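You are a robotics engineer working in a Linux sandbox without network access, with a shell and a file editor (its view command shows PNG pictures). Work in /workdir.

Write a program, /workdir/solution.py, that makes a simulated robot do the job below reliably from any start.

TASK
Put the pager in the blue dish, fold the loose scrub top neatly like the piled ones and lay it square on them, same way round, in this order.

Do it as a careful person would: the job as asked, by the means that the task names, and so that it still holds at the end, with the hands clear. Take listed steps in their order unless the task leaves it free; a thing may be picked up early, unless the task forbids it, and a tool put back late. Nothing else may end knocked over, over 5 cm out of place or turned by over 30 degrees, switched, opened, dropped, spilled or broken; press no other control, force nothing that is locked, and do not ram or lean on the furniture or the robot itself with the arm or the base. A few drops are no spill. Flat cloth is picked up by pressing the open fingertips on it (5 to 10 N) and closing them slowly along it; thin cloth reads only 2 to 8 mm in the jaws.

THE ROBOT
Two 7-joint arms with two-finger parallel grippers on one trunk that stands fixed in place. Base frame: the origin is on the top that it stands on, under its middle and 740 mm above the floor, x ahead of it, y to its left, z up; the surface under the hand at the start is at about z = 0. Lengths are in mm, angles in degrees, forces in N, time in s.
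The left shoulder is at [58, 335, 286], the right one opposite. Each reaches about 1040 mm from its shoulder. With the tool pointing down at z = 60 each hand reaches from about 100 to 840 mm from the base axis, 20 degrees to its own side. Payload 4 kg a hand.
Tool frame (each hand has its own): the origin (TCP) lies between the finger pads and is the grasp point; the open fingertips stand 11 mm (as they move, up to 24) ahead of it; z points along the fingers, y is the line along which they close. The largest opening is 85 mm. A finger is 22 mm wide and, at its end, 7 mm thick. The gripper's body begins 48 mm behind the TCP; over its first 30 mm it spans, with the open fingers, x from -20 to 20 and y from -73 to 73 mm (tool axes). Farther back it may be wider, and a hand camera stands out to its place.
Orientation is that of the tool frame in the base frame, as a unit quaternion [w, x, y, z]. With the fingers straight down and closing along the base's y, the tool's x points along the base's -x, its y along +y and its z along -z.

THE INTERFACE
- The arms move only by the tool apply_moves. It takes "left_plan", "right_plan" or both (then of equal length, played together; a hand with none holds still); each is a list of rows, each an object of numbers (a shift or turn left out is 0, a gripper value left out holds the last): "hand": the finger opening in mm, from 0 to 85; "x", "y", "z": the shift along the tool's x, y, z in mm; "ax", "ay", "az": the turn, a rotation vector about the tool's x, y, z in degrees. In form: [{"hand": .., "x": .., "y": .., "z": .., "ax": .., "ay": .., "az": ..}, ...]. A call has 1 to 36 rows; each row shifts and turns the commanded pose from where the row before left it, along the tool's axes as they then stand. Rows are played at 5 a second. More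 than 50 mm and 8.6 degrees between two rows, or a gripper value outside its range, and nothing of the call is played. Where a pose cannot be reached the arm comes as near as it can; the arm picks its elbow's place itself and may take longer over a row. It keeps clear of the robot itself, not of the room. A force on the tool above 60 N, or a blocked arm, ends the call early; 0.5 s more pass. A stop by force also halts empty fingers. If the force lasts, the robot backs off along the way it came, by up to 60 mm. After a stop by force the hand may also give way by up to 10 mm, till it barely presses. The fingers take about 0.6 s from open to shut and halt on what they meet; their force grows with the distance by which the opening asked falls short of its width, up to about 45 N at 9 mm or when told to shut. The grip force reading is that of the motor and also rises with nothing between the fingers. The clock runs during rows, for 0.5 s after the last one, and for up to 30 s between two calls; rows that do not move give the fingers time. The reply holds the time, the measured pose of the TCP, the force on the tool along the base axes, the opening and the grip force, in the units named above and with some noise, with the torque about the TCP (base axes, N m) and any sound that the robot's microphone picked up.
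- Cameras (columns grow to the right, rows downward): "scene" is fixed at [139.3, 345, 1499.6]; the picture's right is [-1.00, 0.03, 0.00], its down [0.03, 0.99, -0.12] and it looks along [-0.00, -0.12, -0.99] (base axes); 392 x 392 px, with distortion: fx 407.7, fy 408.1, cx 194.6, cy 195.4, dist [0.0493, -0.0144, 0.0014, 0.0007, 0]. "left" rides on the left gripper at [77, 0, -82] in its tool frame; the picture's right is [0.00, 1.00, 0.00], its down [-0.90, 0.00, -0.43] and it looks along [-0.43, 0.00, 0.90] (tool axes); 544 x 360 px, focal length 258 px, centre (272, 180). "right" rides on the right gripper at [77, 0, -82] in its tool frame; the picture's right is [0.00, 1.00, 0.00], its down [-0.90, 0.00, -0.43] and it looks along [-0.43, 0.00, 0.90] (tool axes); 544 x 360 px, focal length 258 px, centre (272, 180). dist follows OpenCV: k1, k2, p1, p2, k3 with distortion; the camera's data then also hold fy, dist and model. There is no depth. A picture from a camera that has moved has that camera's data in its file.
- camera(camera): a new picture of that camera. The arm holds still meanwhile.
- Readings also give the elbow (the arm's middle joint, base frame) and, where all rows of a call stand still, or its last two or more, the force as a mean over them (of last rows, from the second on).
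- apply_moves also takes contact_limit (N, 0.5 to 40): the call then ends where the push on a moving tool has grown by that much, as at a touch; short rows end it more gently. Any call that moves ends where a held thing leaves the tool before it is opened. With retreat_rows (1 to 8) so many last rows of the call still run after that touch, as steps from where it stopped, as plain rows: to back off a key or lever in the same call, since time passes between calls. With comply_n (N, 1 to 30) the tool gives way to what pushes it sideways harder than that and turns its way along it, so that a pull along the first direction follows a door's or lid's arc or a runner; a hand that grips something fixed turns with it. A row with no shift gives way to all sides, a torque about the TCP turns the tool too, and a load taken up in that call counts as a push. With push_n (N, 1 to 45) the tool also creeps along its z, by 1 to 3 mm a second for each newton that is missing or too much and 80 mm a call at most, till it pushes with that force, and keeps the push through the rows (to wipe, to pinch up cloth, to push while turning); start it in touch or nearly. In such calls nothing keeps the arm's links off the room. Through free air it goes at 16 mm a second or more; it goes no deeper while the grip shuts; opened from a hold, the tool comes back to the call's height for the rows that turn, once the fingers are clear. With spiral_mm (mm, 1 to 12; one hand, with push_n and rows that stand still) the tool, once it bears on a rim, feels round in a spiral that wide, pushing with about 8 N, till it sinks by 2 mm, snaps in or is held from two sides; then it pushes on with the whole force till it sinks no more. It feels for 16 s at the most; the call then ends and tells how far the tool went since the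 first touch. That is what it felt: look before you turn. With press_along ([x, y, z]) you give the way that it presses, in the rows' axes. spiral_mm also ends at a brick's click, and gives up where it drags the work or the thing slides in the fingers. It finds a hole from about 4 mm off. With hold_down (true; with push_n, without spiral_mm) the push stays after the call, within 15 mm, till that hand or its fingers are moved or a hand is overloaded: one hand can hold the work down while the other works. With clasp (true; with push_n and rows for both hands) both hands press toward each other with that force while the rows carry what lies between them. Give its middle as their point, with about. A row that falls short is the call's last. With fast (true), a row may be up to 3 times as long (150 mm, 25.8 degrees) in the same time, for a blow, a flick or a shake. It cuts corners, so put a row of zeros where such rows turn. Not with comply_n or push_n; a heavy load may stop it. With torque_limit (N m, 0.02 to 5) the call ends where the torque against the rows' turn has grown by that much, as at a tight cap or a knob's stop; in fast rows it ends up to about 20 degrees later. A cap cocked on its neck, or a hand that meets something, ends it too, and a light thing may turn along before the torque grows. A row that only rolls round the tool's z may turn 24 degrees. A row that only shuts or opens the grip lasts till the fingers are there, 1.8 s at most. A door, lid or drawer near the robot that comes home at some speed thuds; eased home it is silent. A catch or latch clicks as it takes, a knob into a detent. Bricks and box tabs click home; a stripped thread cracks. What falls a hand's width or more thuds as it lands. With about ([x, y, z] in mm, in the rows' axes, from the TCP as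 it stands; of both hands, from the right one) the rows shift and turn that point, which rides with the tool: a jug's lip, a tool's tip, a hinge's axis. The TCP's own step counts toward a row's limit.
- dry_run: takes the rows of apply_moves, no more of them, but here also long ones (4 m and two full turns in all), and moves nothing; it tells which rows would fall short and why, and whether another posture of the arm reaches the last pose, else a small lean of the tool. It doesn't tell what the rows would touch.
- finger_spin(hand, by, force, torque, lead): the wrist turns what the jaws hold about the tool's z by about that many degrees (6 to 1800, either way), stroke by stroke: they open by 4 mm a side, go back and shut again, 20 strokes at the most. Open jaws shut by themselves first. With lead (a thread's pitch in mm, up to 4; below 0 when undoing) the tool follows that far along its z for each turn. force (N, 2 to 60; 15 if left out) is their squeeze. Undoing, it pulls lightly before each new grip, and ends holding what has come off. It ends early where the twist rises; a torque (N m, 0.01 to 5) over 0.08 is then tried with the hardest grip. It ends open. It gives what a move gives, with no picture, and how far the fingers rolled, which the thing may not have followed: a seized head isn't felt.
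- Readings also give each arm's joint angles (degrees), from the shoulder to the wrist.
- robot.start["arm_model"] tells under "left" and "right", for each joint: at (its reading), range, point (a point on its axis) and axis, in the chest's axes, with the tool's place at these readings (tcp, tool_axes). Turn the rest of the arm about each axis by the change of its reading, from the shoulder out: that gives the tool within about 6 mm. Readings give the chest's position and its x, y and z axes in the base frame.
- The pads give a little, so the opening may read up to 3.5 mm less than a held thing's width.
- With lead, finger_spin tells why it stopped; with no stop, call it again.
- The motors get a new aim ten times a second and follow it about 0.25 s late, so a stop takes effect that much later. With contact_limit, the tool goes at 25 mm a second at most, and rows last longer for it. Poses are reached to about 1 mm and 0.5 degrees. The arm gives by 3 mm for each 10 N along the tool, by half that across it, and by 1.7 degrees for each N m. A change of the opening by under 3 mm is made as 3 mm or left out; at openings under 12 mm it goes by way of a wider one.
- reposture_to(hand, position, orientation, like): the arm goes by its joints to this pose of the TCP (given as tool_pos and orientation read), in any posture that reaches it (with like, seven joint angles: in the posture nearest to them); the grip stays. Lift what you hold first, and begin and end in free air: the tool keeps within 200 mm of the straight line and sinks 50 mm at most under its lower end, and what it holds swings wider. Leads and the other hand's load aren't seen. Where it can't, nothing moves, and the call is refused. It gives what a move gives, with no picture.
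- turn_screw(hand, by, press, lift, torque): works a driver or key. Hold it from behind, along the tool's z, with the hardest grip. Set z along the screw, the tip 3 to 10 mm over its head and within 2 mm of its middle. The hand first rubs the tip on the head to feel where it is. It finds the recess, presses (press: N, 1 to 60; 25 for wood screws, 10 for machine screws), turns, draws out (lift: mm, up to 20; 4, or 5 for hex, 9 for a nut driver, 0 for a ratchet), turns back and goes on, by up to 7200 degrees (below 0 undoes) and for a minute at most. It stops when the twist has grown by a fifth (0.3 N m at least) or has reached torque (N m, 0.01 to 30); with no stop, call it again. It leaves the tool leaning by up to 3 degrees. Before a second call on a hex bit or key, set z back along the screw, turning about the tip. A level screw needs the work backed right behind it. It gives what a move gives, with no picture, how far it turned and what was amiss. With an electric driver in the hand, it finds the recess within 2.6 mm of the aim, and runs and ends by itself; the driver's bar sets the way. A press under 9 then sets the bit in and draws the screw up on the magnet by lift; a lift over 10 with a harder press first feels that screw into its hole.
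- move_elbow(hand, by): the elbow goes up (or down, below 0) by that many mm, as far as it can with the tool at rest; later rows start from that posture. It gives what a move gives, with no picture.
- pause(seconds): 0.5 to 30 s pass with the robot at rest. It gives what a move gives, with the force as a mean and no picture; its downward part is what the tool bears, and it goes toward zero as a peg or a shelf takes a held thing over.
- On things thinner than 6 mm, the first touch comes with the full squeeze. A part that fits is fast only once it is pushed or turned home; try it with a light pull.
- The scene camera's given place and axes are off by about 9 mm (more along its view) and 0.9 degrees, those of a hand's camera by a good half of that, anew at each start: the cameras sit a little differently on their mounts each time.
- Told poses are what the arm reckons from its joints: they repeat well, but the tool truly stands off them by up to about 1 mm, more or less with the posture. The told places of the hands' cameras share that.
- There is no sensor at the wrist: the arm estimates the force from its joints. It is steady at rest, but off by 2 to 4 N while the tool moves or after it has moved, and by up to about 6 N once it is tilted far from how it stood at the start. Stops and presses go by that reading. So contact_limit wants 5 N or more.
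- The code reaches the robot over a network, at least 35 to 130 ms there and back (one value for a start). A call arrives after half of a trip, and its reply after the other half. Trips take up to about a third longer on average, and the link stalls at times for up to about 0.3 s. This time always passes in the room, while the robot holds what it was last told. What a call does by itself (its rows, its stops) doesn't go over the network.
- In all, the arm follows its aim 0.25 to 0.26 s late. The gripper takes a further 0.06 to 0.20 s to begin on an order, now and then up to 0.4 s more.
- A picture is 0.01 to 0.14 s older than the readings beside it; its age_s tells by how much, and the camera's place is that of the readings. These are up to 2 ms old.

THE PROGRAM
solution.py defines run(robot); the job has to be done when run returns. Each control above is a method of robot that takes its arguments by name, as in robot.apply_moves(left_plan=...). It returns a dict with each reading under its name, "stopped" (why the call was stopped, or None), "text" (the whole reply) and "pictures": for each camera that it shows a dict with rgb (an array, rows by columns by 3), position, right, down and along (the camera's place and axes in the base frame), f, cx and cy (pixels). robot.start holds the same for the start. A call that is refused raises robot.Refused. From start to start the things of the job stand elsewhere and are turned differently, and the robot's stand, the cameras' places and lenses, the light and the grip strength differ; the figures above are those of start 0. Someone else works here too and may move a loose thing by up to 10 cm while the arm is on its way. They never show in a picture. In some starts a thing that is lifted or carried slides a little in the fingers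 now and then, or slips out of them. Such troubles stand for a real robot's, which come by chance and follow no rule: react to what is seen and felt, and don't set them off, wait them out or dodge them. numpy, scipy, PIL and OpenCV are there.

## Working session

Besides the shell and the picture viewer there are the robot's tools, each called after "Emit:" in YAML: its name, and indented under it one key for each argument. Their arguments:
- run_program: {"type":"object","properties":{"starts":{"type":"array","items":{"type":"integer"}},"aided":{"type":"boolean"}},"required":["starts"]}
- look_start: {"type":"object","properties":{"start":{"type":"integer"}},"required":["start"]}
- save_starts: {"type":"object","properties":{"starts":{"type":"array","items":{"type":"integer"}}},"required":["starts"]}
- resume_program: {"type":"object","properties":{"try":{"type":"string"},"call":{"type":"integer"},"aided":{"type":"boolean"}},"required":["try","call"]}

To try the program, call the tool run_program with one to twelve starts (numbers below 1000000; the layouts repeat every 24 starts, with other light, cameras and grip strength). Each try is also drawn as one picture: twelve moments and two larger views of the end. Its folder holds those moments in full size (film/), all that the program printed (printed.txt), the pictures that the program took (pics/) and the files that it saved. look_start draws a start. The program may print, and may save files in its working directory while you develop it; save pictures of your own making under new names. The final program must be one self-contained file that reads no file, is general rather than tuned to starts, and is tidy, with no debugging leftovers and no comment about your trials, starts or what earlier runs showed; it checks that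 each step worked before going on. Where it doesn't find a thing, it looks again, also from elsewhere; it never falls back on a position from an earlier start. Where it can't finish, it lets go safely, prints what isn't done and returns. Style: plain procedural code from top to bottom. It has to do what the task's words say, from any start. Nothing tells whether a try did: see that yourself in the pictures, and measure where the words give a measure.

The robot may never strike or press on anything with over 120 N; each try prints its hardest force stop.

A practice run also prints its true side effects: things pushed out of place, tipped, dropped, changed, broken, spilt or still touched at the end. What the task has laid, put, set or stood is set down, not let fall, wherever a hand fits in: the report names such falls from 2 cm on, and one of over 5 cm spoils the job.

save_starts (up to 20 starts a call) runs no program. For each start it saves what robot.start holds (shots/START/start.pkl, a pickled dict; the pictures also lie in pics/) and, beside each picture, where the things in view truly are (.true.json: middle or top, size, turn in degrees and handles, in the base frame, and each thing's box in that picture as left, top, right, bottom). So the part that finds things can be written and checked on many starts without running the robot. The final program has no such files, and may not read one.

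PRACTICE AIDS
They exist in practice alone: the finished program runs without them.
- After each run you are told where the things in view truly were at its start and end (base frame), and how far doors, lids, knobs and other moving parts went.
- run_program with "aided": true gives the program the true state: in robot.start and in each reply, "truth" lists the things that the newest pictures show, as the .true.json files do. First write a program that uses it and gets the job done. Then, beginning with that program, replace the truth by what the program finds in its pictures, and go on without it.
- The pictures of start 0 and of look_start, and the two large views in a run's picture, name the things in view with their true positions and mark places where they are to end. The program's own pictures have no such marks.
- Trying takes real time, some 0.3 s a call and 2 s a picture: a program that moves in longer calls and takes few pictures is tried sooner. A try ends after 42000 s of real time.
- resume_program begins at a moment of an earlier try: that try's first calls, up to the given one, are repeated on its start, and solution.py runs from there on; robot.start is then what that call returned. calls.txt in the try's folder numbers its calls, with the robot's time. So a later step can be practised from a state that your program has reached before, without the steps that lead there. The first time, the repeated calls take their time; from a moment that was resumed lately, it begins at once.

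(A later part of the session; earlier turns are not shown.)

```bash
cd /workdir; cat src/c_vision.py src/z_debug.py; cat dev/x_317.py; cat dev/exp.sh dev/build.sh; cat runs/082_*/log.txt | tail -30; cat runs/082_*/printed.txt | tail
```

```text
# ---------------------------------------------------------------- pictures

def project(picture, points):
    """Pixels of base points; those behind the camera fall outside the picture."""
    ray = points - picture["position"]
    depth = np.maximum(ray @ picture["along"], 1e-3)
    return np.stack([picture["cx"] + picture["f"] * (ray @ picture["right"]) / depth,
                     picture["cy"] + picture["f"] * (ray @ picture["down"]) / depth], -1)


def sample(pictures, name, xy, z):
    """The named map's values at places at height z, each from the nearest camera that shows it; else nan."""
    points = np.concatenate([xy, np.full(xy.shape[:-1] + (1,), float(z))], -1)
    values, nearest = np.full(xy.shape[:-1], np.nan, np.float32), np.inf
    for picture in pictures:
        pixels = np.clip(project(picture, points), -10, 5000).astype(np.float32)
        seen = cv2.remap(picture[name], pixels[..., 0], pixels[..., 1], cv2.INTER_LINEAR, borderValue=np.nan)
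        distance = np.where(np.isnan(seen), np.inf, np.linalg.norm(points - picture["position"], axis=-1))
        values, nearest = np.where(distance < nearest, seen, values), np.minimum(distance, nearest)
    return values


def finger_edges(side, opening):
    """Points on four edges of an open fingertip, in the tool frame, clockwise for the right one."""
    inner, outer, tip = side * opening / 2, side * (opening / 2 + 7.3), 11.0
    edges = [((11, outer, tip - 11), (11, outer, tip - 2)),
             ((11, outer - side, tip), (11, inner + 1.5 * side, tip)),
             ((9, inner, tip), (-8, inner, tip)),
             ((-10.5, inner, tip - 3), (-10.5, inner, tip - 22))]
    return np.array([np.linspace(a, b, 8) for a, b in edges])


def corrected(picture, error):
    """The picture with its camera shifted along its own axes and rolled."""
    right, down, along = picture["right"], picture["down"], picture["along"]
    return dict(picture, position=picture["position"] + error[0] * right + error[1] * down + error[2] * along,
                right=right + error[3] * down, down=down - error[3] * right)


def mount_error(picture, pose, opening):
    """The correction that puts the open fingertips where the picture has them; None if unclear."""
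    light = np.log(cv2.GaussianBlur(picture["rgb"].astype(np.float32).mean(2), (0, 0), 0.8) + 10)
    error = np.zeros(4)
    for search in (np.arange(-36, 36.1, 1.0), np.arange(-4, 4.1, 0.2)):
        shifts = np.stack(np.meshgrid(search, search), -1).reshape(-1, 2)
        camera, rows, found = corrected(picture, error), [], []
        for side in (-1, 1):
            points = pose[0] + finger_edges(side, opening) @ pose[1].T
            pixels = project(camera, points)
            along = pixels[:, -1:] - pixels[:, :1]
            across = 1.5 * side * along[..., ::-1] * [-1, 1] / np.linalg.norm(along, axis=2, keepdims=True)
            contrast = 0
            for sign in (1, -1):
                at = ((pixels + sign * across).reshape(-1, 2) + shifts[:, None]).astype(np.float32)
                contrast = contrast + sign * cv2.remap(light, at[..., 0], at[..., 1], cv2.INTER_LINEAR)
            score = np.sqrt(np.maximum(contrast.reshape(-1, 4, 8).mean(2), 0)).mean(1)
            if score.max() < 0.45:
                return None
            u, v = (pixels[2, 0] - [picture["cx"], picture["cy"]]) / picture["f"]
            depth = (points[2, 0] - camera["position"]) @ camera["along"]
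            rows += [[-1 / depth, 0, u / depth, v], [0, -1 / depth, v / depth, -u]]
            found += list(shifts[score.argmax()] / picture["f"])
        error = error + np.linalg.solve(rows, found)
    return error if abs(np.degrees(error[3])) < 1.4 else None


def prepare(picture, pose, opening, error):
    """The picture with its camera corrected, and maps of what it shows (nan where the fingers are)."""
    picture = corrected(picture, error)
    rgb = cv2.GaussianBlur(picture["rgb"].astype(np.float32), (0, 0), 0.7) + 2
    plain = rgb[rgb.max(2) < 1.3 * rgb.min(2)]
    if len(plain) > 2000:
        light = plain.mean(1)
        white = np.median(plain[light >= np.percentile(light, 70)], 0)
    else:
        white = np.full(3, 2 * np.median(rgb))
    rgb = rgb / white
    red, green, blue = rgb[..., 0], rgb[..., 1], rgb[..., 2]
    cloth = np.minimum(((green - red) / (green + red) - 0.12) * 8, (1.17 - blue / green) * 5)
    cloth = np.where(rgb.max(2) < 0.09, -1, cloth)
    dish = np.minimum(blue / red - 1.9, (blue / green - 1.45) * 2)
    lime = np.where(green > red, np.clip((green - blue) / (green + blue) * 10 - 0.3, 0, 1), 0) * (cloth < 0)
    tips = project(picture, pose[0] + np.array([[13, -opening / 2, 26 - opening / 6],
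                                                [-11, -opening / 2, 26 - opening / 6],
                                                [-11, opening / 2, 26 - opening / 6]]) @ pose[1].T)
    rows, columns = np.mgrid[:rgb.shape[0], :rgb.shape[1]]
    aside = abs(columns - tips[1:, 0].mean()) - (tips[2, 0] - tips[1, 0]) / 2
    below = rows - tips[0, 1] + 1
    hidden = (below > 0) & (aside > -6) & ((aside < 38 + 1.3 * below) | (below > 80)) | (below > 115)
    maps = {"cloth": np.clip(cloth, -1, 1), "dish": np.clip(dish, -1, 1), "light": rgb.mean(2), "lime": lime}
    for name, image in maps.items():
        picture[name] = np.where(hidden, np.nan, image).astype(np.float32)
    return picture


def plan_view(pictures, name, middle, reach, z, step):
    """A map of the named kind on the plane at height z, and the place of each of its cells."""
    span = np.arange(-reach, reach, step)
    cells = np.asarray(middle) + np.stack(np.meshgrid(span, span, indexing="ij"), -1)
    return sample(pictures, name, cells, z), cells


def patches(pictures, name, middle, reach, z, step=2.0, close=6.0):
    """Connected patches of the named kind, holes filled, largest first."""
    values, cells = plan_view(pictures, name, middle, reach, z, step)
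    kernel = np.ones((2 * round(close / step / 2) + 1,) * 2, np.uint8)
    mask = cv2.morphologyEx((values > 0).astype(np.uint8), cv2.MORPH_CLOSE, kernel)
    unseen, found = cv2.dilate(np.isnan(values).astype(np.uint8), np.ones((5, 5), np.uint8)), []
    for contour in cv2.findContours(mask, cv2.RETR_EXTERNAL, cv2.CHAIN_APPROX_NONE)[0]:
        area = cv2.contourArea(contour) * step ** 2
        if area > 500:
            border = cells[contour[:, 0, 1], contour[:, 0, 0]]
            centre, size, angle = cv2.minAreaRect(border.astype(np.float32))
            found.append({"frame": (np.array(centre), angle if size[0] > size[1] else angle + 90),
                          "size": np.array([max(size), min(size)]) + step, "area": area, "border": border,
                          "whole": unseen[contour[:, 0, 1], contour[:, 0, 0]].mean() < 0.12})
    return sorted(found, key=lambda patch: -patch["area"])


def stations(lines, spacing=6.0):
    """Points along counter-clockwise outlines, with their outward normals."""
    points, normals = [], []
    for line in lines:
        for a, b in zip(np.array(line[:-1], float), np.array(line[1:], float)):
            count = max(1, round(norm(b - a) / spacing))
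            points += [a + (b - a) * (k + 0.5) / count for k in range(count)]
            normals += [unit(azimuth(b - a) - 90)] * count
    return np.array(points), np.array(normals)


def edge_gaps(pictures, name, points, normals, z, reach):
    """How far along each normal the nearest outer edge lies, and which points are in view."""
    steps = np.arange(-reach - 4, reach + 4.1, 1.0)
    values = sample(pictures, name, points[:, None] + steps[:, None] * normals[:, None], z)
    leaves = (values[:, :-7] > 0) & (values[:, 3:-4] > 0) & (values[:, 4:-3] <= 0) & (values[:, 7:] <= 0)
    at = steps[3:-4] + 0.5
    nearest = np.where(leaves, abs(at), np.inf).argmin(1)
    return np.where(leaves.any(1), at[nearest], np.nan), np.isfinite(values[:, len(steps) // 2])


def align(pictures, name, lines, frame, z, reach=40, slack=4.0):
    """Moves a frame till its outlines lie on the picture's edges. Also gives the share that does."""
    local, local_normals = stations(lines)
    for scale in np.geomspace(reach, slack, 8):
        points, normals = to_base(frame, local), local_normals @ axes_of(frame)
        gaps, _ = edge_gaps(pictures, name, points, normals, z, min(reach, round(2 * scale)))
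        pivot, seen = points.mean(0), np.isfinite(gaps)
        arms = points - pivot
        rows = np.column_stack([normals, (arms[:, 0] * normals[:, 1] - arms[:, 1] * normals[:, 0]) / 100])[seen]
        weighted = rows / (1 + (gaps[seen, None] / scale * 2) ** 2)
        move = np.linalg.solve(weighted.T @ rows + 0.3 * np.eye(3), weighted.T @ gaps[seen])
        turn = np.degrees(move[2] / 100)
        frame = (to_base((pivot + move[:2], turn), frame[0] - pivot), frame[1] + turn)
    gaps, in_view = edge_gaps(pictures, name, to_base(frame, local), local_normals @ axes_of(frame), z, reach)
    return frame, (abs(gaps) < slack).sum() / max(in_view.sum(), 0.4 * len(local))


def edge_point(pictures, frame, point, facing, length=50, z=8, reach=45):
    """The cloth's edge near a point of a frame, facing that way, in the frame; None if unseen."""
    points = point + np.arange(-length / 2, length / 2 + 1, 4.0)[:, None] * unit(facing + 90)
    normals = np.tile(unit(facing + frame[1]), (len(points), 1))
    gaps, _ = edge_gaps(pictures, "cloth", to_base(frame, points), normals, z, reach)
    return point + np.nanmedian(gaps) * unit(facing) if np.isfinite(gaps).mean() > 0.4 else None


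def lettering(pictures, middle, reach, z):
    """Middle and direction of the white lettering on the cloth, or None."""
    values, cells = plan_view(pictures, "cloth", middle, reach, z, 1.5)
    light, _ = plan_view(pictures, "light", middle, reach, z, 1.5)
    cloth = (values > 0).astype(np.uint8)
    if not cloth.any():
        return None
    inside = cv2.erode(cv2.morphologyEx(cloth, cv2.MORPH_CLOSE, np.ones((21, 21), np.uint8)), np.ones((7, 7), np.uint8))
    letters = ((inside > 0) & (values < 0.6) & (light > 1.22 * np.median(light[cloth > 0]))).astype(np.uint8)
    count, labels = cv2.connectedComponents(cv2.dilate(letters, np.ones((7, 7), np.uint8)))
    best = None
    for label in range(1, count):
        points = cells[(labels == label) & (letters > 0)]
        if len(points) > 60:
            spread, directions = np.linalg.eigh(np.cov(points.T))
            if 18 < np.sqrt(spread[1]) < 40 and np.sqrt(spread[0]) < 9 and (best is None or len(points) > best[0]):
                best = len(points), points.mean(0), azimuth(directions[:, 1])
    return best and best[1:]


# ---------------------------------------------------------------- finding the things

def find_table_edge(pictures):
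    """The table's far edge as a frame whose x points off the table, or None."""
    points, slopes = [], []
    for picture in pictures:
        light, cells = plan_view([picture], "light", (450, 0), 800, 0, 4.0)
        things = np.fmax(*[sample([picture], name, cells, 0) for name in ("cloth", "dish")]) > 0
        slope = np.stack(np.gradient(np.log(light + 0.1)), -1)
        keep = (np.linalg.norm(slope, axis=2) > 0.02) & (cv2.dilate(things.astype(np.uint8), np.ones((9, 9))) == 0)
        points.append(cells[keep])
        slopes.append(np.clip(slope[keep], -0.2, 0.2))
    points, slopes = np.concatenate(points), np.concatenate(slopes)
    best, bell = (0, 0, 0), np.exp(-(np.arange(-6, 7) / 3) ** 2)
    for angles in (np.arange(-80, 80.1, 1.0), np.arange(-1, 1.01, 0.2)):
        for angle in best[1] + angles:
            drops = np.histogram(points @ unit(angle), np.arange(199, 1000, 2), weights=-slopes @ unit(angle))[0]
            drops = np.convolve(drops, bell, "same")
            best = max(best, (drops.max(), angle, 200 + 2 * drops.argmax()))
    return (best[2] * unit(best[1]), best[1]) if best[0] > 12 else None


def find_pager(pictures, middle, reach, z=PAGER_HEIGHT):
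    """The pager's frame, by matching a drawing of its face, or None."""
    best, angles = (0, np.asarray(middle), 0), np.arange(0, 360, 15.0)
    for step in (2.0, 1.0):
        span = np.arange(-46, 46.1, step)
        grid = np.stack(np.meshgrid(span, span, indexing="ij"), -1)
        light, cells = plan_view(pictures, "light", best[1], reach + 46, z, step)
        lime = np.nan_to_num(sample(pictures, "lime", cells, z))
        coloured = np.fmax(*[sample(pictures, name, cells, z) for name in ("cloth", "dish")]) > 0
        light = np.where(coloured | np.isnan(light), 0.7, np.minimum(light, 0.9)).astype(np.float32)
        half, best = len(span) // 2, (0, *best[1:])
        for angle in best[2] + angles:
            x, y = np.moveaxis(to_local((0, angle), grid), -1, 0)
            display = (abs(x) < 30) & (abs(y - 7) < 10)
            keys = (abs(x) < 26) & (abs(wrap(x, 19)) < 6) & (abs(y + 13) < 4)
            body = (abs(x) < PAGER_SIZE[0] / 2) & (abs(y) < PAGER_SIZE[1] / 2) & ~display & ~keys
            score = 0
            for seen, drawn in ((light, ~body), (lime, display)):
                drawn = cv2.GaussianBlur(drawn.astype(np.float32), (0, 0), 2 / step)
                spread = np.sqrt(abs(cv2.blur(seen ** 2, x.shape) - cv2.blur(seen, x.shape) ** 2)) + 0.02
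                match = cv2.filter2D(seen, -1, (drawn - drawn.mean()) / drawn.std() / drawn.size) / spread
                score = score + match[half:-half, half:-half] / 2
            row, column = np.unravel_index(score.argmax(), score.shape)
            if score[row, column] > best[0]:
                best = score[row, column], cells[row + half, column + half], angle
        reach, angles = 8, np.arange(-12, 12.1, 1.5)
    state['score']=best[0] #DBG
    return best[1:] if best[0] > 0.48 else None


def find_dish(pictures, middle, reach):
    """The blue dish's frame, or None."""
    for picture in pictures:
        for patch in patches([picture], "dish", middle, reach, DISH_HEIGHT / 2):
            if patch["whole"] and np.all(abs(patch["size"] - 8 - DISH_SIZE) < 22):
                return patch["frame"]
    return None


def find_pile(pictures, middle, reach, z):
    """The frame of the pile's top piece, x toward its collar, or None."""
    for picture in pictures:
        for patch in patches([picture], "cloth", middle, reach, z, 4.0):
            if patch["whole"] and np.all(abs(patch["size"] - PILE_SIZE) < 50):
                centre, angle = patch["frame"]
                fits = [align([picture], "cloth", [PILE_OUTLINE], (centre, angle + turn), z, 24) for turn in (0, 180)]
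                frame, share = max(fits, key=lambda fit: fit[1])
                if share > 0.45:
                    return frame
    return None


def find_outline(pictures, name, outline, guess, z, reach=40):
    """The frame near a guessed one in which an outline lies on the picture's edges, or None."""
    frame, share = align(pictures, name, [outline], guess, z, reach)
    dbg('  outline', name, 'moved', to_local(guess, frame[0]), round(frame[1] - guess[1], 1), 'share', round(share, 2)) #DBG
    return frame if share > 0.55 else None


def find_loose_top(pictures, middle, reach):
    """The loose top's frame, from its lettering and the shoulder on that side, or None."""
    for picture in pictures:
        for patch in patches([picture], "cloth", middle, reach, 6, 4.0):
            found = patch["size"][0] > 450 and lettering([picture], patch["frame"][0], 220, 8)
            for turn in (-90, 90) if found else ():
                guess = (to_base((found[0], found[1] + turn), np.negative(LETTERING)), found[1] + turn)
                frame, share = align([picture], "cloth", [neck_outline(-340, -60)], guess, 4, 30)
                if share > 0.7:
                    return frame
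    return None


def find_hem_corner(pictures, top):
    """The hem's corner that lay under the flat sleeve, as a frame with the cloth between its axes."""
    near = to_base(top, (-145, -375))
    borders = [patch["border"] for patch in patches(pictures, "cloth", near, 160, 2) if patch["area"] > 3000]
    borders = [border for border in borders if np.median(to_local(state["room"], border)[:, 1]) > 0]
    if not borders:
        return None
    tip = borders[0][np.argmax(borders[0] @ unit(top[1] - 70))]
    return find_outline(pictures, "cloth", [(0, 90), (0, 0), (90, 0)], (tip, top[1] + 65), 2, 25)


def find_strip_end(pictures, body, half_widths):
    """The hem's two corners, near the robot and far from it, in the body's frame; None if unseen."""
    corners = []
    for side, half in zip((1, -1), half_widths):
        edge = edge_point(pictures, body, (HEM + 60, side * half), side * 90)
        if edge is None:
            return None
        hem = edge_point(pictures, body, (HEM, edge[1] - side * 25), 180, 30)
        corners.append(np.array([HEM if hem is None else hem[0], edge[1]]))
    return corners


def find_shoulders(pictures, packet):
    """The folded top's shoulder edges and its sides beside them, left and right; None if unseen."""
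    sides = [edge_point(pictures, packet, (-35, side * SHOULDER_WIDTH / 2), side * 90, 24, 10, 35) for side in (1, -1)]
    ends = [edge_point(pictures, packet, (0, side * 108), 0, 16, 3, 30) for side in (1, -1)]
    if any(edge is None for edge in sides + ends):
        return None
    return np.array([[end[0], side[1]] for end, side in zip(ends, sides)])


def find_packet(pictures, guess):
    """The folded top's frame (origin between its shoulders) and its length from there; None if unseen."""
    for patch in patches(pictures, "cloth", guess[0], 300, 12, 1.5):
        if patch["whole"] and np.all(abs(patch["size"] - PILE_SIZE) < 70):
            frame = (patch["frame"][0], guess[1] + wrap(patch["frame"][1] - guess[1], 180))
            edges = [edge_point(pictures, frame, (x, side * patch["size"][1] / 2), side * 90, 60, 12)
                     for x in (-120, 90) for side in (1, -1)]
            if all(edge is not None for edge in edges):
                back, front = to_base(frame, (edges[0] + edges[1]) / 2), to_base(frame, (edges[2] + edges[3]) / 2)
                frame = (front, azimuth(front - back))
                outline = to_local(frame, patch["border"])[:, 0]
                shoulders = find_shoulders(pictures, (to_base(frame, (outline.max() - 22, 0)), frame[1]))
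                dbg('  packet L', round(outline.max() - np.percentile(outline, 8)), 'W', round(edges[0][1] - edges[1][1]), round(edges[2][1] - edges[3][1]), shoulders) #DBG
                if shoulders is not None:
                    front = outline.max() - 22 + shoulders[:, 0].mean()
                    return (to_base(frame, (front, 0)), frame[1]), front - np.percentile(outline, 8)
    return None


# dev only
import os, pickle, time
np.set_printoptions(precision=1, suppress=True, linewidth=200)
RESUME = None  #RESUME
STOP = 99
D = {"t0": time.time(), "n": 0, "truth": None}
def fmt(a):
    if isinstance(a, (float, np.floating)): return '%.4g' % a
    if isinstance(a, dict): return '{' + ', '.join(f'{k}: {fmt(v)}' for k, v in a.items()) + '}'
    if isinstance(a, (list, tuple)): return '(' + ' '.join(map(fmt, a)) + ')'
    return str(a)
def dbg(*a):
    with open('log.txt', 'a') as f: print(*map(fmt, a), file=f)
def dbg_status(tag):
    r = state["reply"]
    dbg(' ', tag, 't=%.0f/%.0f' % (r['time_s'], time.time() - D['t0']), r['stopped'] and 'STOP' or '', *[f"|{h[0]} {[round(v) for v in r[h+'_tool_pos']]} w{r[h+'_width']} F{[round(v) for v in r[h+'_contact_force']]} j3={round(r[h+'_joint angles'][2])}" for h in HANDS])
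def dbg_call(paths, first, options):
    if state["reply"]["stopped"]: dbg('   STOPPED', state["reply"]["stopped"][:90])
    for h, p in paths.items():
        t = p[min(len(p), first + 36) - 1]; pos, R = pose_of(h)
        e = norm(pos - pose_at(t)[0]); a = np.degrees(Rotation.from_matrix(R.T @ orientation(t[3], t[4:])).magnitude())
        if (e > 6.5 or a > 2.5) and not options: dbg('   SHORT', h, round(e, 1), round(a, 1), t.round(), reading(h, 'joint angles'))
def dbg_truth():
    for t in D["truth"] or []:
        if t['name'] == 'teal scrub top' and t['centre'] != D.get('last'):
            f = lambda a: [int(v) for v in a]; c = t['own_corners']; D['last'] = t['centre']
            dbg('   TRUE H-', f(c[0]), 'H+', f(c[1]), 'T+', f(c[2]), 'T-', f(c[3]), 'neck', f(t['neck']), 'top', t['top_z'])
            if D['step'] >= 8:
                fr = state['packet'] if t['centre'][2] < 40 else state['pile']
                if D['step'] == 9 or t['centre'][2] < 40: dbg('   CORNERS', [tuple(f(to_local(fr, q[:2]))) + (int(q[2]),) for q in t['corners']], 'neck', f(to_local(fr, t['neck'][:2])), 'H', [f(to_local(fr, q[:2])) for q in c[:2]], t['lies_open'])
def dbg_look(hand, picture):
    dbg_truth()
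    pickle.dump((picture, pose_of(hand), reading(hand, 'width'), state["mount errors"][hand]), open('look%02d_%d_%s.pkl' % (D['n'], D['step'], hand[0]), 'wb')); D['n'] += 1
def dbg_peek():
    for hand in HANDS:
        p = state["robot"].camera(camera=hand)["pictures"][hand]; dbg_truth()
        cv2.imwrite('peek%02d_%d_%s.png' % (D['n'], D['step'], hand[0]), p['rgb'][:, :, ::-1]); D['n'] += 1
class Spy:
    def __init__(s, robot): s.robot = robot; s.Refused = robot.Refused; s.calls = 0
    def __getattr__(s, name):
        def call(**k):
            s.calls += 1; r = getattr(s.robot, name)(**k)
            if name == 'camera': D["truth"] = r.get('truth')
            return r
        return call
def dbg_begin(robot):
    state["robot"] = Spy(robot)
    if not RESUME or robot.start.get('time_s', 9) < 1: return 0
    state.update(pickle.load(open(f'/workdir/runs/{RESUME[0]}/state{RESUME[1]}.pk', 'rb')))
    state["reply"] = robot.start if 'left_tool_pos' in robot.start else robot.pause(seconds=0.5)
    return RESUME[1]
def dbg_step(index, first):
    if index < first or index > STOP: return True
    D['step'] = index
    pickle.dump({k: v for k, v in state.items() if k not in ('robot', 'reply')}, open(f'state{index}.pk', 'wb'))
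    dbg('==', index, STEPS[index][0], 'calls', state["robot"].calls, 't=%.0f/%.0f' % (state["reply"]['time_s'], time.time() - D['t0']))
def dbg_extra(tag=91):
    pile = state["pile"]; step, D['step'] = D['step'], tag; back = aim_now("right"); heading = pile[1] + (90 if tag < 90 else -90)
    for x in (-65, 65):
        hover({"right": (to_base(pile, (x - 10, 10 if tag < 90 else -50 if state['side'] < 0 else -10)), 320, heading)}); look("right")
    D['step'] = step
def dbg_packet(): pass
def run(robot):
    state.update({"robot": robot, "reply": robot.start}); D['step'] = 3
    dbg(robot.start.get('text'))
    state["reply"] = robot.pause(seconds=0.5); dbg_status('now'); dbg_peek()
#!/bin/bash
# exp.sh file : sources + experiment file -> solution.py
cd /workdir; cat src/[a-z]_*.py "$1" > solution.py; python3 -m py_compile solution.py && echo built
#!/bin/bash
# build.sh [final | RUN STEP]
cd /workdir
if [ "$1" = final ]; then cat src/[a-y]_*.py | grep -v '#DBG' > solution.py
else cat src/[a-z]_*.py > solution.py
  [ -n "$1" ] && sed -i "s/^RESUME = None/RESUME = ('$1', $2)/" solution.py
fi
python3 -m py_compile solution.py && wc -l solution.py; python3 -m pyflakes solution.py 2>/dev/null
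time_s: 85.6
left_tool_pos: [431.0, 240.5, 265.9]
left_orientation: [-0.001, 0.965, 0.262, -0.001]
left_contact_force: [-0.2, -0.7, 0.3]
left_torque: [-0.03, -0.19, 0.12]
left_width: 3.6
left_grip_force: 25.8
left_joint angles: [5.8, 13.1, -9.4, 99.7, 2.4, 67.6, -46.3]
left_elbow: [154.0, 326.0, 696.0]
right_tool_pos: [369.2, -27.5, 120.1]
right_orientation: [-0.003, 0.295, 0.955, -0.002]
right_contact_force: [-0.4, 0.2, -0.9]
right_torque: [-0.07, -0.11, -0.18]
right_width: 0.0
right_grip_force: 14.3
right_joint angles: [41.3, 30.1, -3.8, 104.5, 2.4, 45.8, 99.3]
right_elbow: [221.9, -195.0, 650.0]
left joints allow a turn about the tool's z of: [290.0, -140.0]
right joints allow a turn about the tool's z of: [340.0, -130.0]
chest position: [-0.2, 0.0, 285.8]
chest axes: [[1.0, 0.0, 0.0], [0.0, 1.0, 0.0], [0.0, 0.0, 1.0]]
stopped in row 4 (right hand): the held thing left the tool; the commanded pose is now the measured one
  now t=87/309  |l [431, 240, 266] w3.6 F[0, -1, 0] j3=-10 |r [369, -28, 120] w0.0 F[0, 0, -1] j3=-4
```

```bash
cd /workdir; cat runs/081_start317/calls.txt | cut -c1-220 | sed -n 25,70p; cat runs/081_start317/printed.txt; ls runs/081_start317 runs/082*
```

```text
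25 46.9 s camera
26 49.0 s apply_moves
27 53.3 s apply_moves
28 54.7 s apply_moves
29 60.3 s apply_moves
30 60.3 s camera
31 62.2 s apply_moves
32 69.6 s apply_moves
33 72.3 s apply_moves
34 74.9 s apply_moves
35 74.9 s camera
36 76.8 s apply_moves
37 84.2 s apply_moves
38 85.6 s apply_moves
39 88.8 s apply_moves
40 90.0 s apply_moves
41 92.3 s apply_moves
42 94.2 s apply_moves
43 96.8 s apply_moves
44 96.9 s camera
45 100.3 s apply_moves
46 101.1 s apply_moves
47 101.9 s apply_moves
48 103.9 s apply_moves
49 105.6 s apply_moves
50 105.7 s camera
51 107.5 s apply_moves
52 115.7 s apply_moves
53 123.9 s apply_moves
54 127.9 s apply_moves
55 129.1 s apply_moves
56 130.4 s apply_moves
57 132.1 s apply_moves
58 134.7 s apply_moves
59 139.1 s reposture_to
60 139.2 s camera
61 140.9 s apply_moves
62 141.0 s camera
63 143.4 s apply_moves
64 143.5 s camera
Taking the top anew: it slipped out of the fingers.
Stopped: could not find the collar. Not done: turning it over, folding its far side, folding it across, turning the packet, laying it on the pile, checking that it lies square.
runs/081_start317:
calls.txt
film
film.png
pics
printed.txt
solution.py

runs/082_start317:
calls.txt
film
film.png
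log.txt
peek00_3_l.png
peek01_3_r.png
pics
printed.txt
solution.py
```

```bash
cd /workdir; python3 - <<'E'
from PIL import Image
import glob
fs=['runs/082_start317/peek00_3_l.png','runs/082_start317/peek01_3_r.png']+sorted(glob.glob('runs/081_start317/pics/*right.png'))[-4:]
print(fs)
ims=[Image.open(f).convert('RGB') for f in fs]
W=Image.new('RGB',(544*2,360*3))
for i,m in enumerate(ims): W.paste(m,((i%2)*544,(i//2)*360))
W.save('dev/t.png')
E
ls runs/081_start317/pics; grep -l "anew" runs/*/printed.txt | xargs grep -H anew; cat dev/restate.py
```

```text
['runs/082_start317/peek00_3_l.png', 'runs/082_start317/peek01_3_r.png', 'runs/081_start317/pics/008_right.png', 'runs/081_start317/pics/032_right.png', 'runs/081_start317/pics/047_right.png', 'runs/081_start317/pics/066_right.png']
000_left.json
000_left.png
000_right.json
000_right.png
000_scene.json
000_scene.png
003_left.json
003_left.png
004_right.json
004_right.png
007_left.json
007_left.png
008_right.json
008_right.png
012_left.json
012_left.png
020_left.json
020_left.png
027_left.json
027_left.png
030_left.json
030_left.png
032_right.json
032_right.png
040_left.json
040_left.png
047_right.json
047_right.png
059_left.json
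059_left.png
066_right.json
066_right.png
079_left.json
079_left.png
082_left.json
082_left.png
084_left.json
084_left.png
runs/038_start64/printed.txt:Taking the pager anew: could not find the dish.
runs/038_start64/printed.txt:Taking the pager anew: could not find the dish.
runs/038_start64/printed.txt:Taking the pager anew: could not find the dish.
runs/038_start64/printed.txt:Taking the pager anew: could not find the dish.
runs/038_start64/printed.txt:Taking the pager anew: could not find the dish.
runs/038_start64/printed.txt:Taking the pager anew: the fingers missed the pager.
runs/038_start64/printed.txt:Taking the pager anew: could not find the dish.
runs/045_start105/printed.txt:Taking the pager anew: stopped in row 7 (left hand): the held thing left the tool; the commanded pose is now the measured one.
runs/045_start63/printed.txt:Taking the pager anew: stopped in row 4 (right hand): the held thing left the tool; the commanded pose is now the measured one.
runs/058_start200/printed.txt:Taking the pager anew: stopped in row 5 (left hand): the held thing left the tool; the commanded pose is now the measured one.
runs/061_start211/printed.txt:Taking the top anew: it slipped out of the fingers.
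runs/075_start313/printed.txt:Taking the top anew: it slipped out of the fingers.
runs/081_start317/printed.txt:Taking the top anew: it slipped out of the fingers.
"""restate.py RUN.. : rebuild state6.pk / state8.pk of a final-build run from its pictures (for debug resumes)"""
exec(open('/workdir/dev/off.py').read())
def pics_of(run):
    out=[]; E={'left':[],'right':[]}
    for f in sorted(glob.glob(f'/workdir/runs/{run}/pics/*.png')):
        h=f.split('_')[-1][:-4]
        if h=='scene' or '/000_' in f: continue
        p=raw(f); pose=tool_of(p)
        if len(E[h])<3:
            e=mount_error(p,pose,85.2)
            if e is not None: E[h].append(e)
        out.append((f.split('/')[-1],h,p,pose))
    return [(n,h,prepare(p,pose,85.2,np.median(E[h],0)),pose) for n,h,p,pose in out],E
def rebuild(run):
    P,E=pics_of(run); S=[P[0][2],P[1][2]]; state.clear()
    state['mount errors']=E; state['edge']=find_table_edge(S); pile=find_pile(S,(450,0),850,50) or find_pile([q[2] for q in P[2:4]],(450,0),850,50)
    for n,h,p,pose in P[2:]:
        if h=='right' and 400<pose[0][2]<470:
            q=find_pile([p],pile[0],420,50)
            if q: pile=q; break
    set_room(state['edge'],pile); dish=find_dish(S,(450,0),850) or find_dish([q[2] for q in P[2:6]],(450,0),850)
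    for n,h,p,pose in P[2:12]:
        if 200<pose[0][2]<240: dish=find_dish([p],dish[0] if dish else pose[0][:2],300) or dish
    state['dish']=dish; state['pile height']=57.5; set_lane(); state['body']=(lane(135,666),facing(90))
    return P
if __name__=='__main__' and sys.argv[0].endswith('restate.py'):
    for run in sys.argv[1:]:
        P=rebuild(run); print(run,state['lane'],state['side'],state['pile'])
        pickle.dump(dict(state),open(f'/workdir/runs/{run}/state6.pk','wb'))
        if state['side']<0: state['packet']=(room(-160,215),state['room'][1]+176)
        else: state['packet']=(room(-275,238),state['room'][1]+36)
        pickle.dump(dict(state),open(f'/workdir/runs/{run}/state8.pk','wb'))
```

View /workdir/dev/t.png

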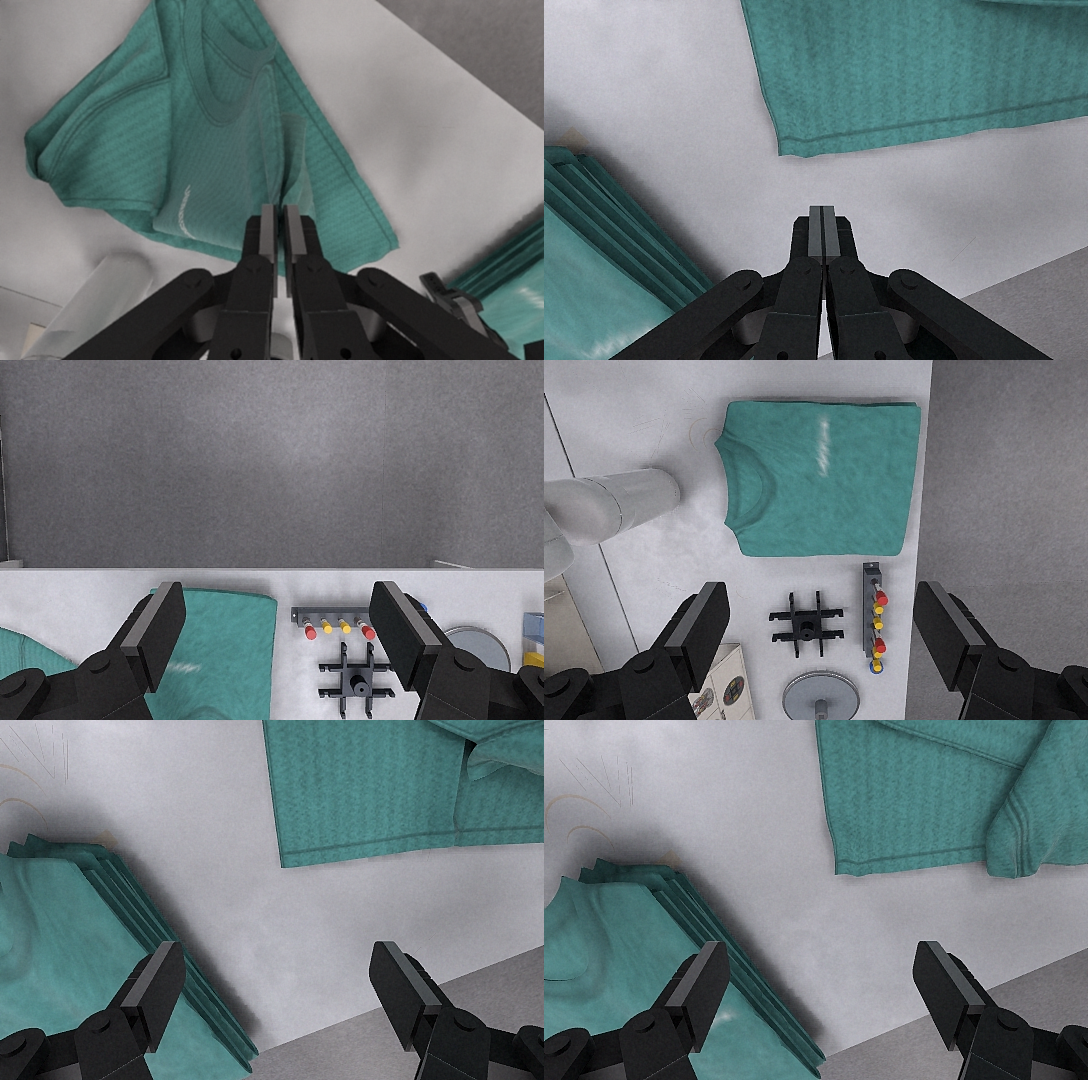

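```bash
cd /workdir; paste <(cut -c1-40 runs/075_start313/calls.txt | sed -n 36,100p) <(cut -c1-40 runs/075_start312/calls.txt | sed -n 36,100p) | expand -t 32; grep -n -B6 -A12 SLIP runs/061_start211/log.txt | cut -c1-200; grep -h -i "slip\|left the tool" runs/*/log.txt | cut -c1-160 | head -30
```

```text
36 73.5 s apply_moves           36 67.6 s apply_moves
37 76.9 s apply_moves           37 70.1 s apply_moves
38 85.4 s apply_moves           38 78.0 s apply_moves
39 88.4 s apply_moves           39 81.0 s apply_moves
40 90.3 s apply_moves           40 82.1 s apply_moves
41 91.5 s apply_moves           41 83.3 s apply_moves
42 93.3 s apply_moves           42 85.0 s apply_moves
43 95.8 s apply_moves           43 87.6 s apply_moves
44 95.8 s camera                44 87.6 s camera
45 96.0 s camera                45 87.7 s camera
46 98.4 s apply_moves           46 90.3 s apply_moves
47 107.2 s apply_moves          47 97.9 s apply_moves
48 115.0 s apply_moves          48 105.8 s apply_moves
49 117.9 s apply_moves          49 108.0 s apply_moves
50 119.1 s apply_moves          50 110.0 s apply_moves
51 120.5 s apply_moves          51 111.3 s apply_moves
52 121.4 s apply_moves          52 112.2 s apply_moves
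53 124.0 s apply_moves          53 114.0 s apply_moves
54 124.0 s camera               54 114.1 s camera
55 124.1 s camera               55 114.2 s camera
56 127.0 s apply_moves          56 117.0 s apply_moves
57 131.1 s apply_moves          57 121.3 s apply_moves
58 131.9 s apply_moves          58 124.9 s apply_moves
59 133.5 s apply_moves          59 126.0 s apply_moves
60 136.1 s apply_moves          60 127.6 s apply_moves
61 138.2 s apply_moves          61 128.7 s apply_moves
62 139.0 s apply_moves          62 130.5 s apply_moves
63 140.2 s apply_moves          63 130.6 s camera
64 141.5 s apply_moves          64 130.7 s camera
65 143.6 s apply_moves          65 134.3 s apply_moves
66 143.7 s camera               66 136.3 s apply_moves
67 143.8 s camera               67 141.0 s apply_moves
68 146.9 s apply_moves          68 146.8 s apply_moves
69 155.0 s apply_moves          69 146.9 s camera
70 158.4 s apply_moves          70 146.9 s camera
71 159.5 s apply_moves          71 149.6 s apply_moves
72 161.1 s apply_moves          72 150.5 s apply_moves
73 162.1 s apply_moves          73 152.4 s apply_moves
74 163.5 s apply_moves          74 154.6 s apply_moves
75 163.6 s camera               75 158.3 s apply_moves
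76 163.7 s camera               76 159.6 s apply_moves
77 167.9 s apply_moves          77 162.9 s apply_moves
78 170.7 s apply_moves          78 163.9 s apply_moves
79 179.3 s apply_moves          79 168.0 s apply_moves
80 185.0 s apply_moves          80 168.0 s camera
81 185.1 s camera               81 173.7 s apply_moves
82 185.2 s camera               82 173.7 s camera
83 187.8 s apply_moves          83 173.8 s camera
84 189.0 s apply_moves          84 182.6 s apply_moves
85 191.0 s apply_moves          85 182.6 s camera
86 192.7 s apply_moves          86 182.7 s camera
87 195.9 s apply_moves          87 186.8 s apply_moves
88 198.0 s apply_moves          88 190.7 s apply_moves
89 201.4 s apply_moves          89 194.2 s apply_moves
90 202.4 s apply_moves          90 196.3 s apply_moves
91 206.0 s apply_moves          91 199.9 s apply_moves
92 209.7 s reposture_to         92 202.2 s apply_moves
93 209.7 s camera               93 203.4 s apply_moves
94 215.4 s apply_moves          94 206.3 s apply_moves
95 215.5 s camera               95 207.2 s apply_moves
96 215.6 s camera               96 212.9 s apply_moves
97 220.2 s apply_moves          97 212.9 s camera
98 220.3 s camera               
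99 220.4 s camera               
100 224.1 s apply_moves         
3-  pinch t=174/1432  |l [172, 146, 29] w4.8 F[0, 0, 8] j3=-22 |r [444, 135, 28] w8.4 F[0, -2, 8] j3=-46
4-   TRUE H- (359 -494 24) H+ (223 -477 13) T+ (353 68 5) T- (383 78 10) neck (314 164 8) top 28
5-neck ([304.8 139.3] -92.9) {left: [   1.4 -139.3], right: [ -1.4 139.3]} ([303.7 169. ] 87)
6-   STOPPED stopped in row 4 (right hand): the held thing left the tool; the commanded pose is now the
7-   SHORT left 256.7 27.1 [478. 160. 103. -34.   0.   0.] (37.8 23.3 -8.2 135 3.1 30.4 -40.3)
8-   SHORT right 250.1 26.3 [708.   8. 105. -34.   6.   2.] (27.6 62.9 -47.9 62.8 44.8 70.4 -80)
9:  SLIP t=176/1456 STOP |l [222, 159, 76] w4.4 F[-1, 0, 1] j3=-8 |r [487, 125, 76] w0.0 F[0, 0, -1] j3=-48
10-   TRUE H- (345 -475 22) H+ (211 -455 13) T+ (350 81 6) T- (380 90 10) neck (306 184 2) top 75
11-   STOPPED stopped in row 1 (left hand): the force on the tool changed by as much as was asked; the c
12-   TRUE H- (345 -475 22) H+ (211 -455 13) T+ (349 81 6) T- (380 90 10) neck (305 186 2) top 30
13-  mount left [ 6.7 -0.4  3.1  0.4]
14-  outline cloth moved [11.6 -1. ] 2.2 share 0.82
15-neck [305.3 180.6] 2.2
16-  mount right [ 2.6  1.3  7.3 -0.2]
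17-strip ([-649.5  151.5] [-661.  -136.5]) ([-150.   140.5] [-150.  -146.5]) ([ -40.  -140.5] [ -70.  -145.5] [-100.  -147.5] [-130.  -146.5])
18-shoulders [[  -4.5  148.5]
19- [   5.5 -140.5]]
20-  pinch t=200/1678  |l [169, 159, 29] w3.6 F[1, 0, 8] j3=-24 |r [439, 156, 28] w8.4 F[1, -1, 8] j3=-47
21-   TRUE H- (354 -469 23) H+ (218 -450 13) T+ (351 92 5) T- (382 105 10) neck (311 183 5) top 30
   STOPPED stopped in row 7 (left hand): the held thing left the tool; the commanded pose is now the 
   STOPPED stopped in row 4 (right hand): the held thing left the tool; the commanded pose is now the
   STOPPED stopped in row 4 (right hand): the held thing left the tool; the commanded pose is now the
  SLIP t=176/1456 STOP |l [222, 159, 76] w4.4 F[-1, 0, 1] j3=-8 |r [487, 125, 76] w0.0 F[0, 0, -1] j3=-48
stopped in row 4 (right hand): the held thing left the tool; the commanded pose is now the measured one
```

```bash
cd /workdir; cat dev/widths.py; ls runs | tail -30 | tr '\n' ' '; python3 dev/widths.py $(ls runs | grep -E '^0(68|69|70|75|81)_') 2>&1 | tail -40
```

```text
import sys; runs=sys.argv[1:]; sys.argv=['x']
exec(open('/workdir/dev/restate.py').read())
def dbg(*a): pass
for run in runs:
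    P=rebuild(run); os.chdir('/tmp')
    pairs=[(a[2],b[2]) for a,b in zip(P,P[1:]) if a[1]=='left' and b[1]=='right' and abs(a[3][0][2]-280)<12 and abs(b[3][0][2]-280)<12 and norm(a[3][0]-b[3][0])>420]
    pics=list(pairs[-1]); neck=find_outline(pics[:1],"cloth",neck_outline(-110,110),(lane(135,666),facing(90)),4); b=(neck[0],facing(90))
    out=[]
    for x in (-45,-150,-250,-350,-450,-550,-630):
        e=[edge_point(pics,b,(x,s*141),s*90,30,8,35) for s in (1,-1)]
        out.append('/'.join('  ?' if q is None else '%3.0f'%abs(q[1]) for q in e)+('=%3.0f'%(e[0][1]-e[1][1]) if all(q is not None for q in e) else '=  ?'))
    print(run,state['side'],'%.1f'%(neck[1]-b[1]),' '.join(out))
066_start87 067_start87 068_start300 068_start301 069_start302 069_start303 070_start304 070_start305 070_start306 070_start307 070_start308 070_start309 071_start307 072_start307 073_start307 074_start307 075_start310 075_start311 075_start312 075_start313 076_start313 077_start313 078_start313 079_start313 080_start313 081_start314 081_start315 081_start316 081_start317 082_start317 068_start300 1 1.4 144/144=289 136/144=280 136/  ?=  ? 134/140=274 136/136=273 134/134=268 138/121=258
068_start301 1 -1.1 148/148=296 142/150=293   ?/  ?=  ? 144/146=290 144/140=284 142/134=276 146/124=270
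069_start302 1 0.1 146/144=290 140/142=282   ?/138=  ? 140/136=277 142/131=272 144/126=270 150/116=266
069_start303 -1 -4.0 156/144=301 156/138=295 152/134=285   ?/128=  ? 162/121=284 172/113=286   ?/106=  ?
070_start304 -1 5.9 141/146=288 126/152=278 120/162=282 116/170=286 114/172=287 114/172=286 119/169=288
070_start305 1 1.6 143/150=292 138/150=288   ?/150=  ? 134/148=282 136/144=281 140/134=274 146/128=274
070_start306 1 1.3 152/143=294 144/146=289   ?/146=  ?   ?/148=  ?   ?/146=  ? 142/140=282 143/132=275
070_start307 -1 2.7 144/156=300 135/156=292 136/148=284   ?/148=  ? 136/143=280 138/135=274 142/120=262
070_start308 1 1.9 148/146=294 142/146=289   ?/144=  ? 138/142=281 138/139=278 140/139=280 148/134=282
070_start309 1 2.4 150/140=289 144/140=285   ?/140=  ?   ?/142=  ?   ?/141=  ? 144/138=282 144/130=274
075_start310 1 -2.3 152/146=297 144/144=288   ?/142=  ?   ?/144=  ?   ?/142=  ? 144/134=279 143/124=267
075_start311 1 2.2 144/148=293 138/148=287   ?/147=  ?   ?/148=  ? 140/146=285 136/142=279 138/134=272
075_start312 1 3.5 152/140=292 147/140=286   ?/138=  ?   ?/134=  ?   ?/128=  ? 154/119=273 156/111=268
075_start313 1 4.9 138/158=296 130/166=296   ?/  ?=  ? 126/  ?=  ? 124/  ?=  ? 124/156=281 134/150=284
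081_start314 1 4.1 142/148=291 138/148=286   ?/  ?=  ?   ?/146=  ? 138/142=280 144/131=276 148/122=270
081_start315 -1 -0.7 144/154=298 144/152=295 144/147=291   ?/144=  ? 148/136=285 152/126=277 156/112=268
081_start316 1 0.1 144/154=298 138/154=292   ?/  ?=  ?   ?/148=  ?   ?/142=  ? 144/138=282 148/130=278
Traceback (most recent call last):
  File "/workdir/dev/widths.py", line 7, in <module>
    pics=list(pairs[-1]); neck=find_outline(pics[:1],"cloth",neck_outline(-110,110),(lane(135,666),facing(90)),4); b=(neck[0],facing(90))
              ~~~~~^^^^
IndexError: list index out of range
```

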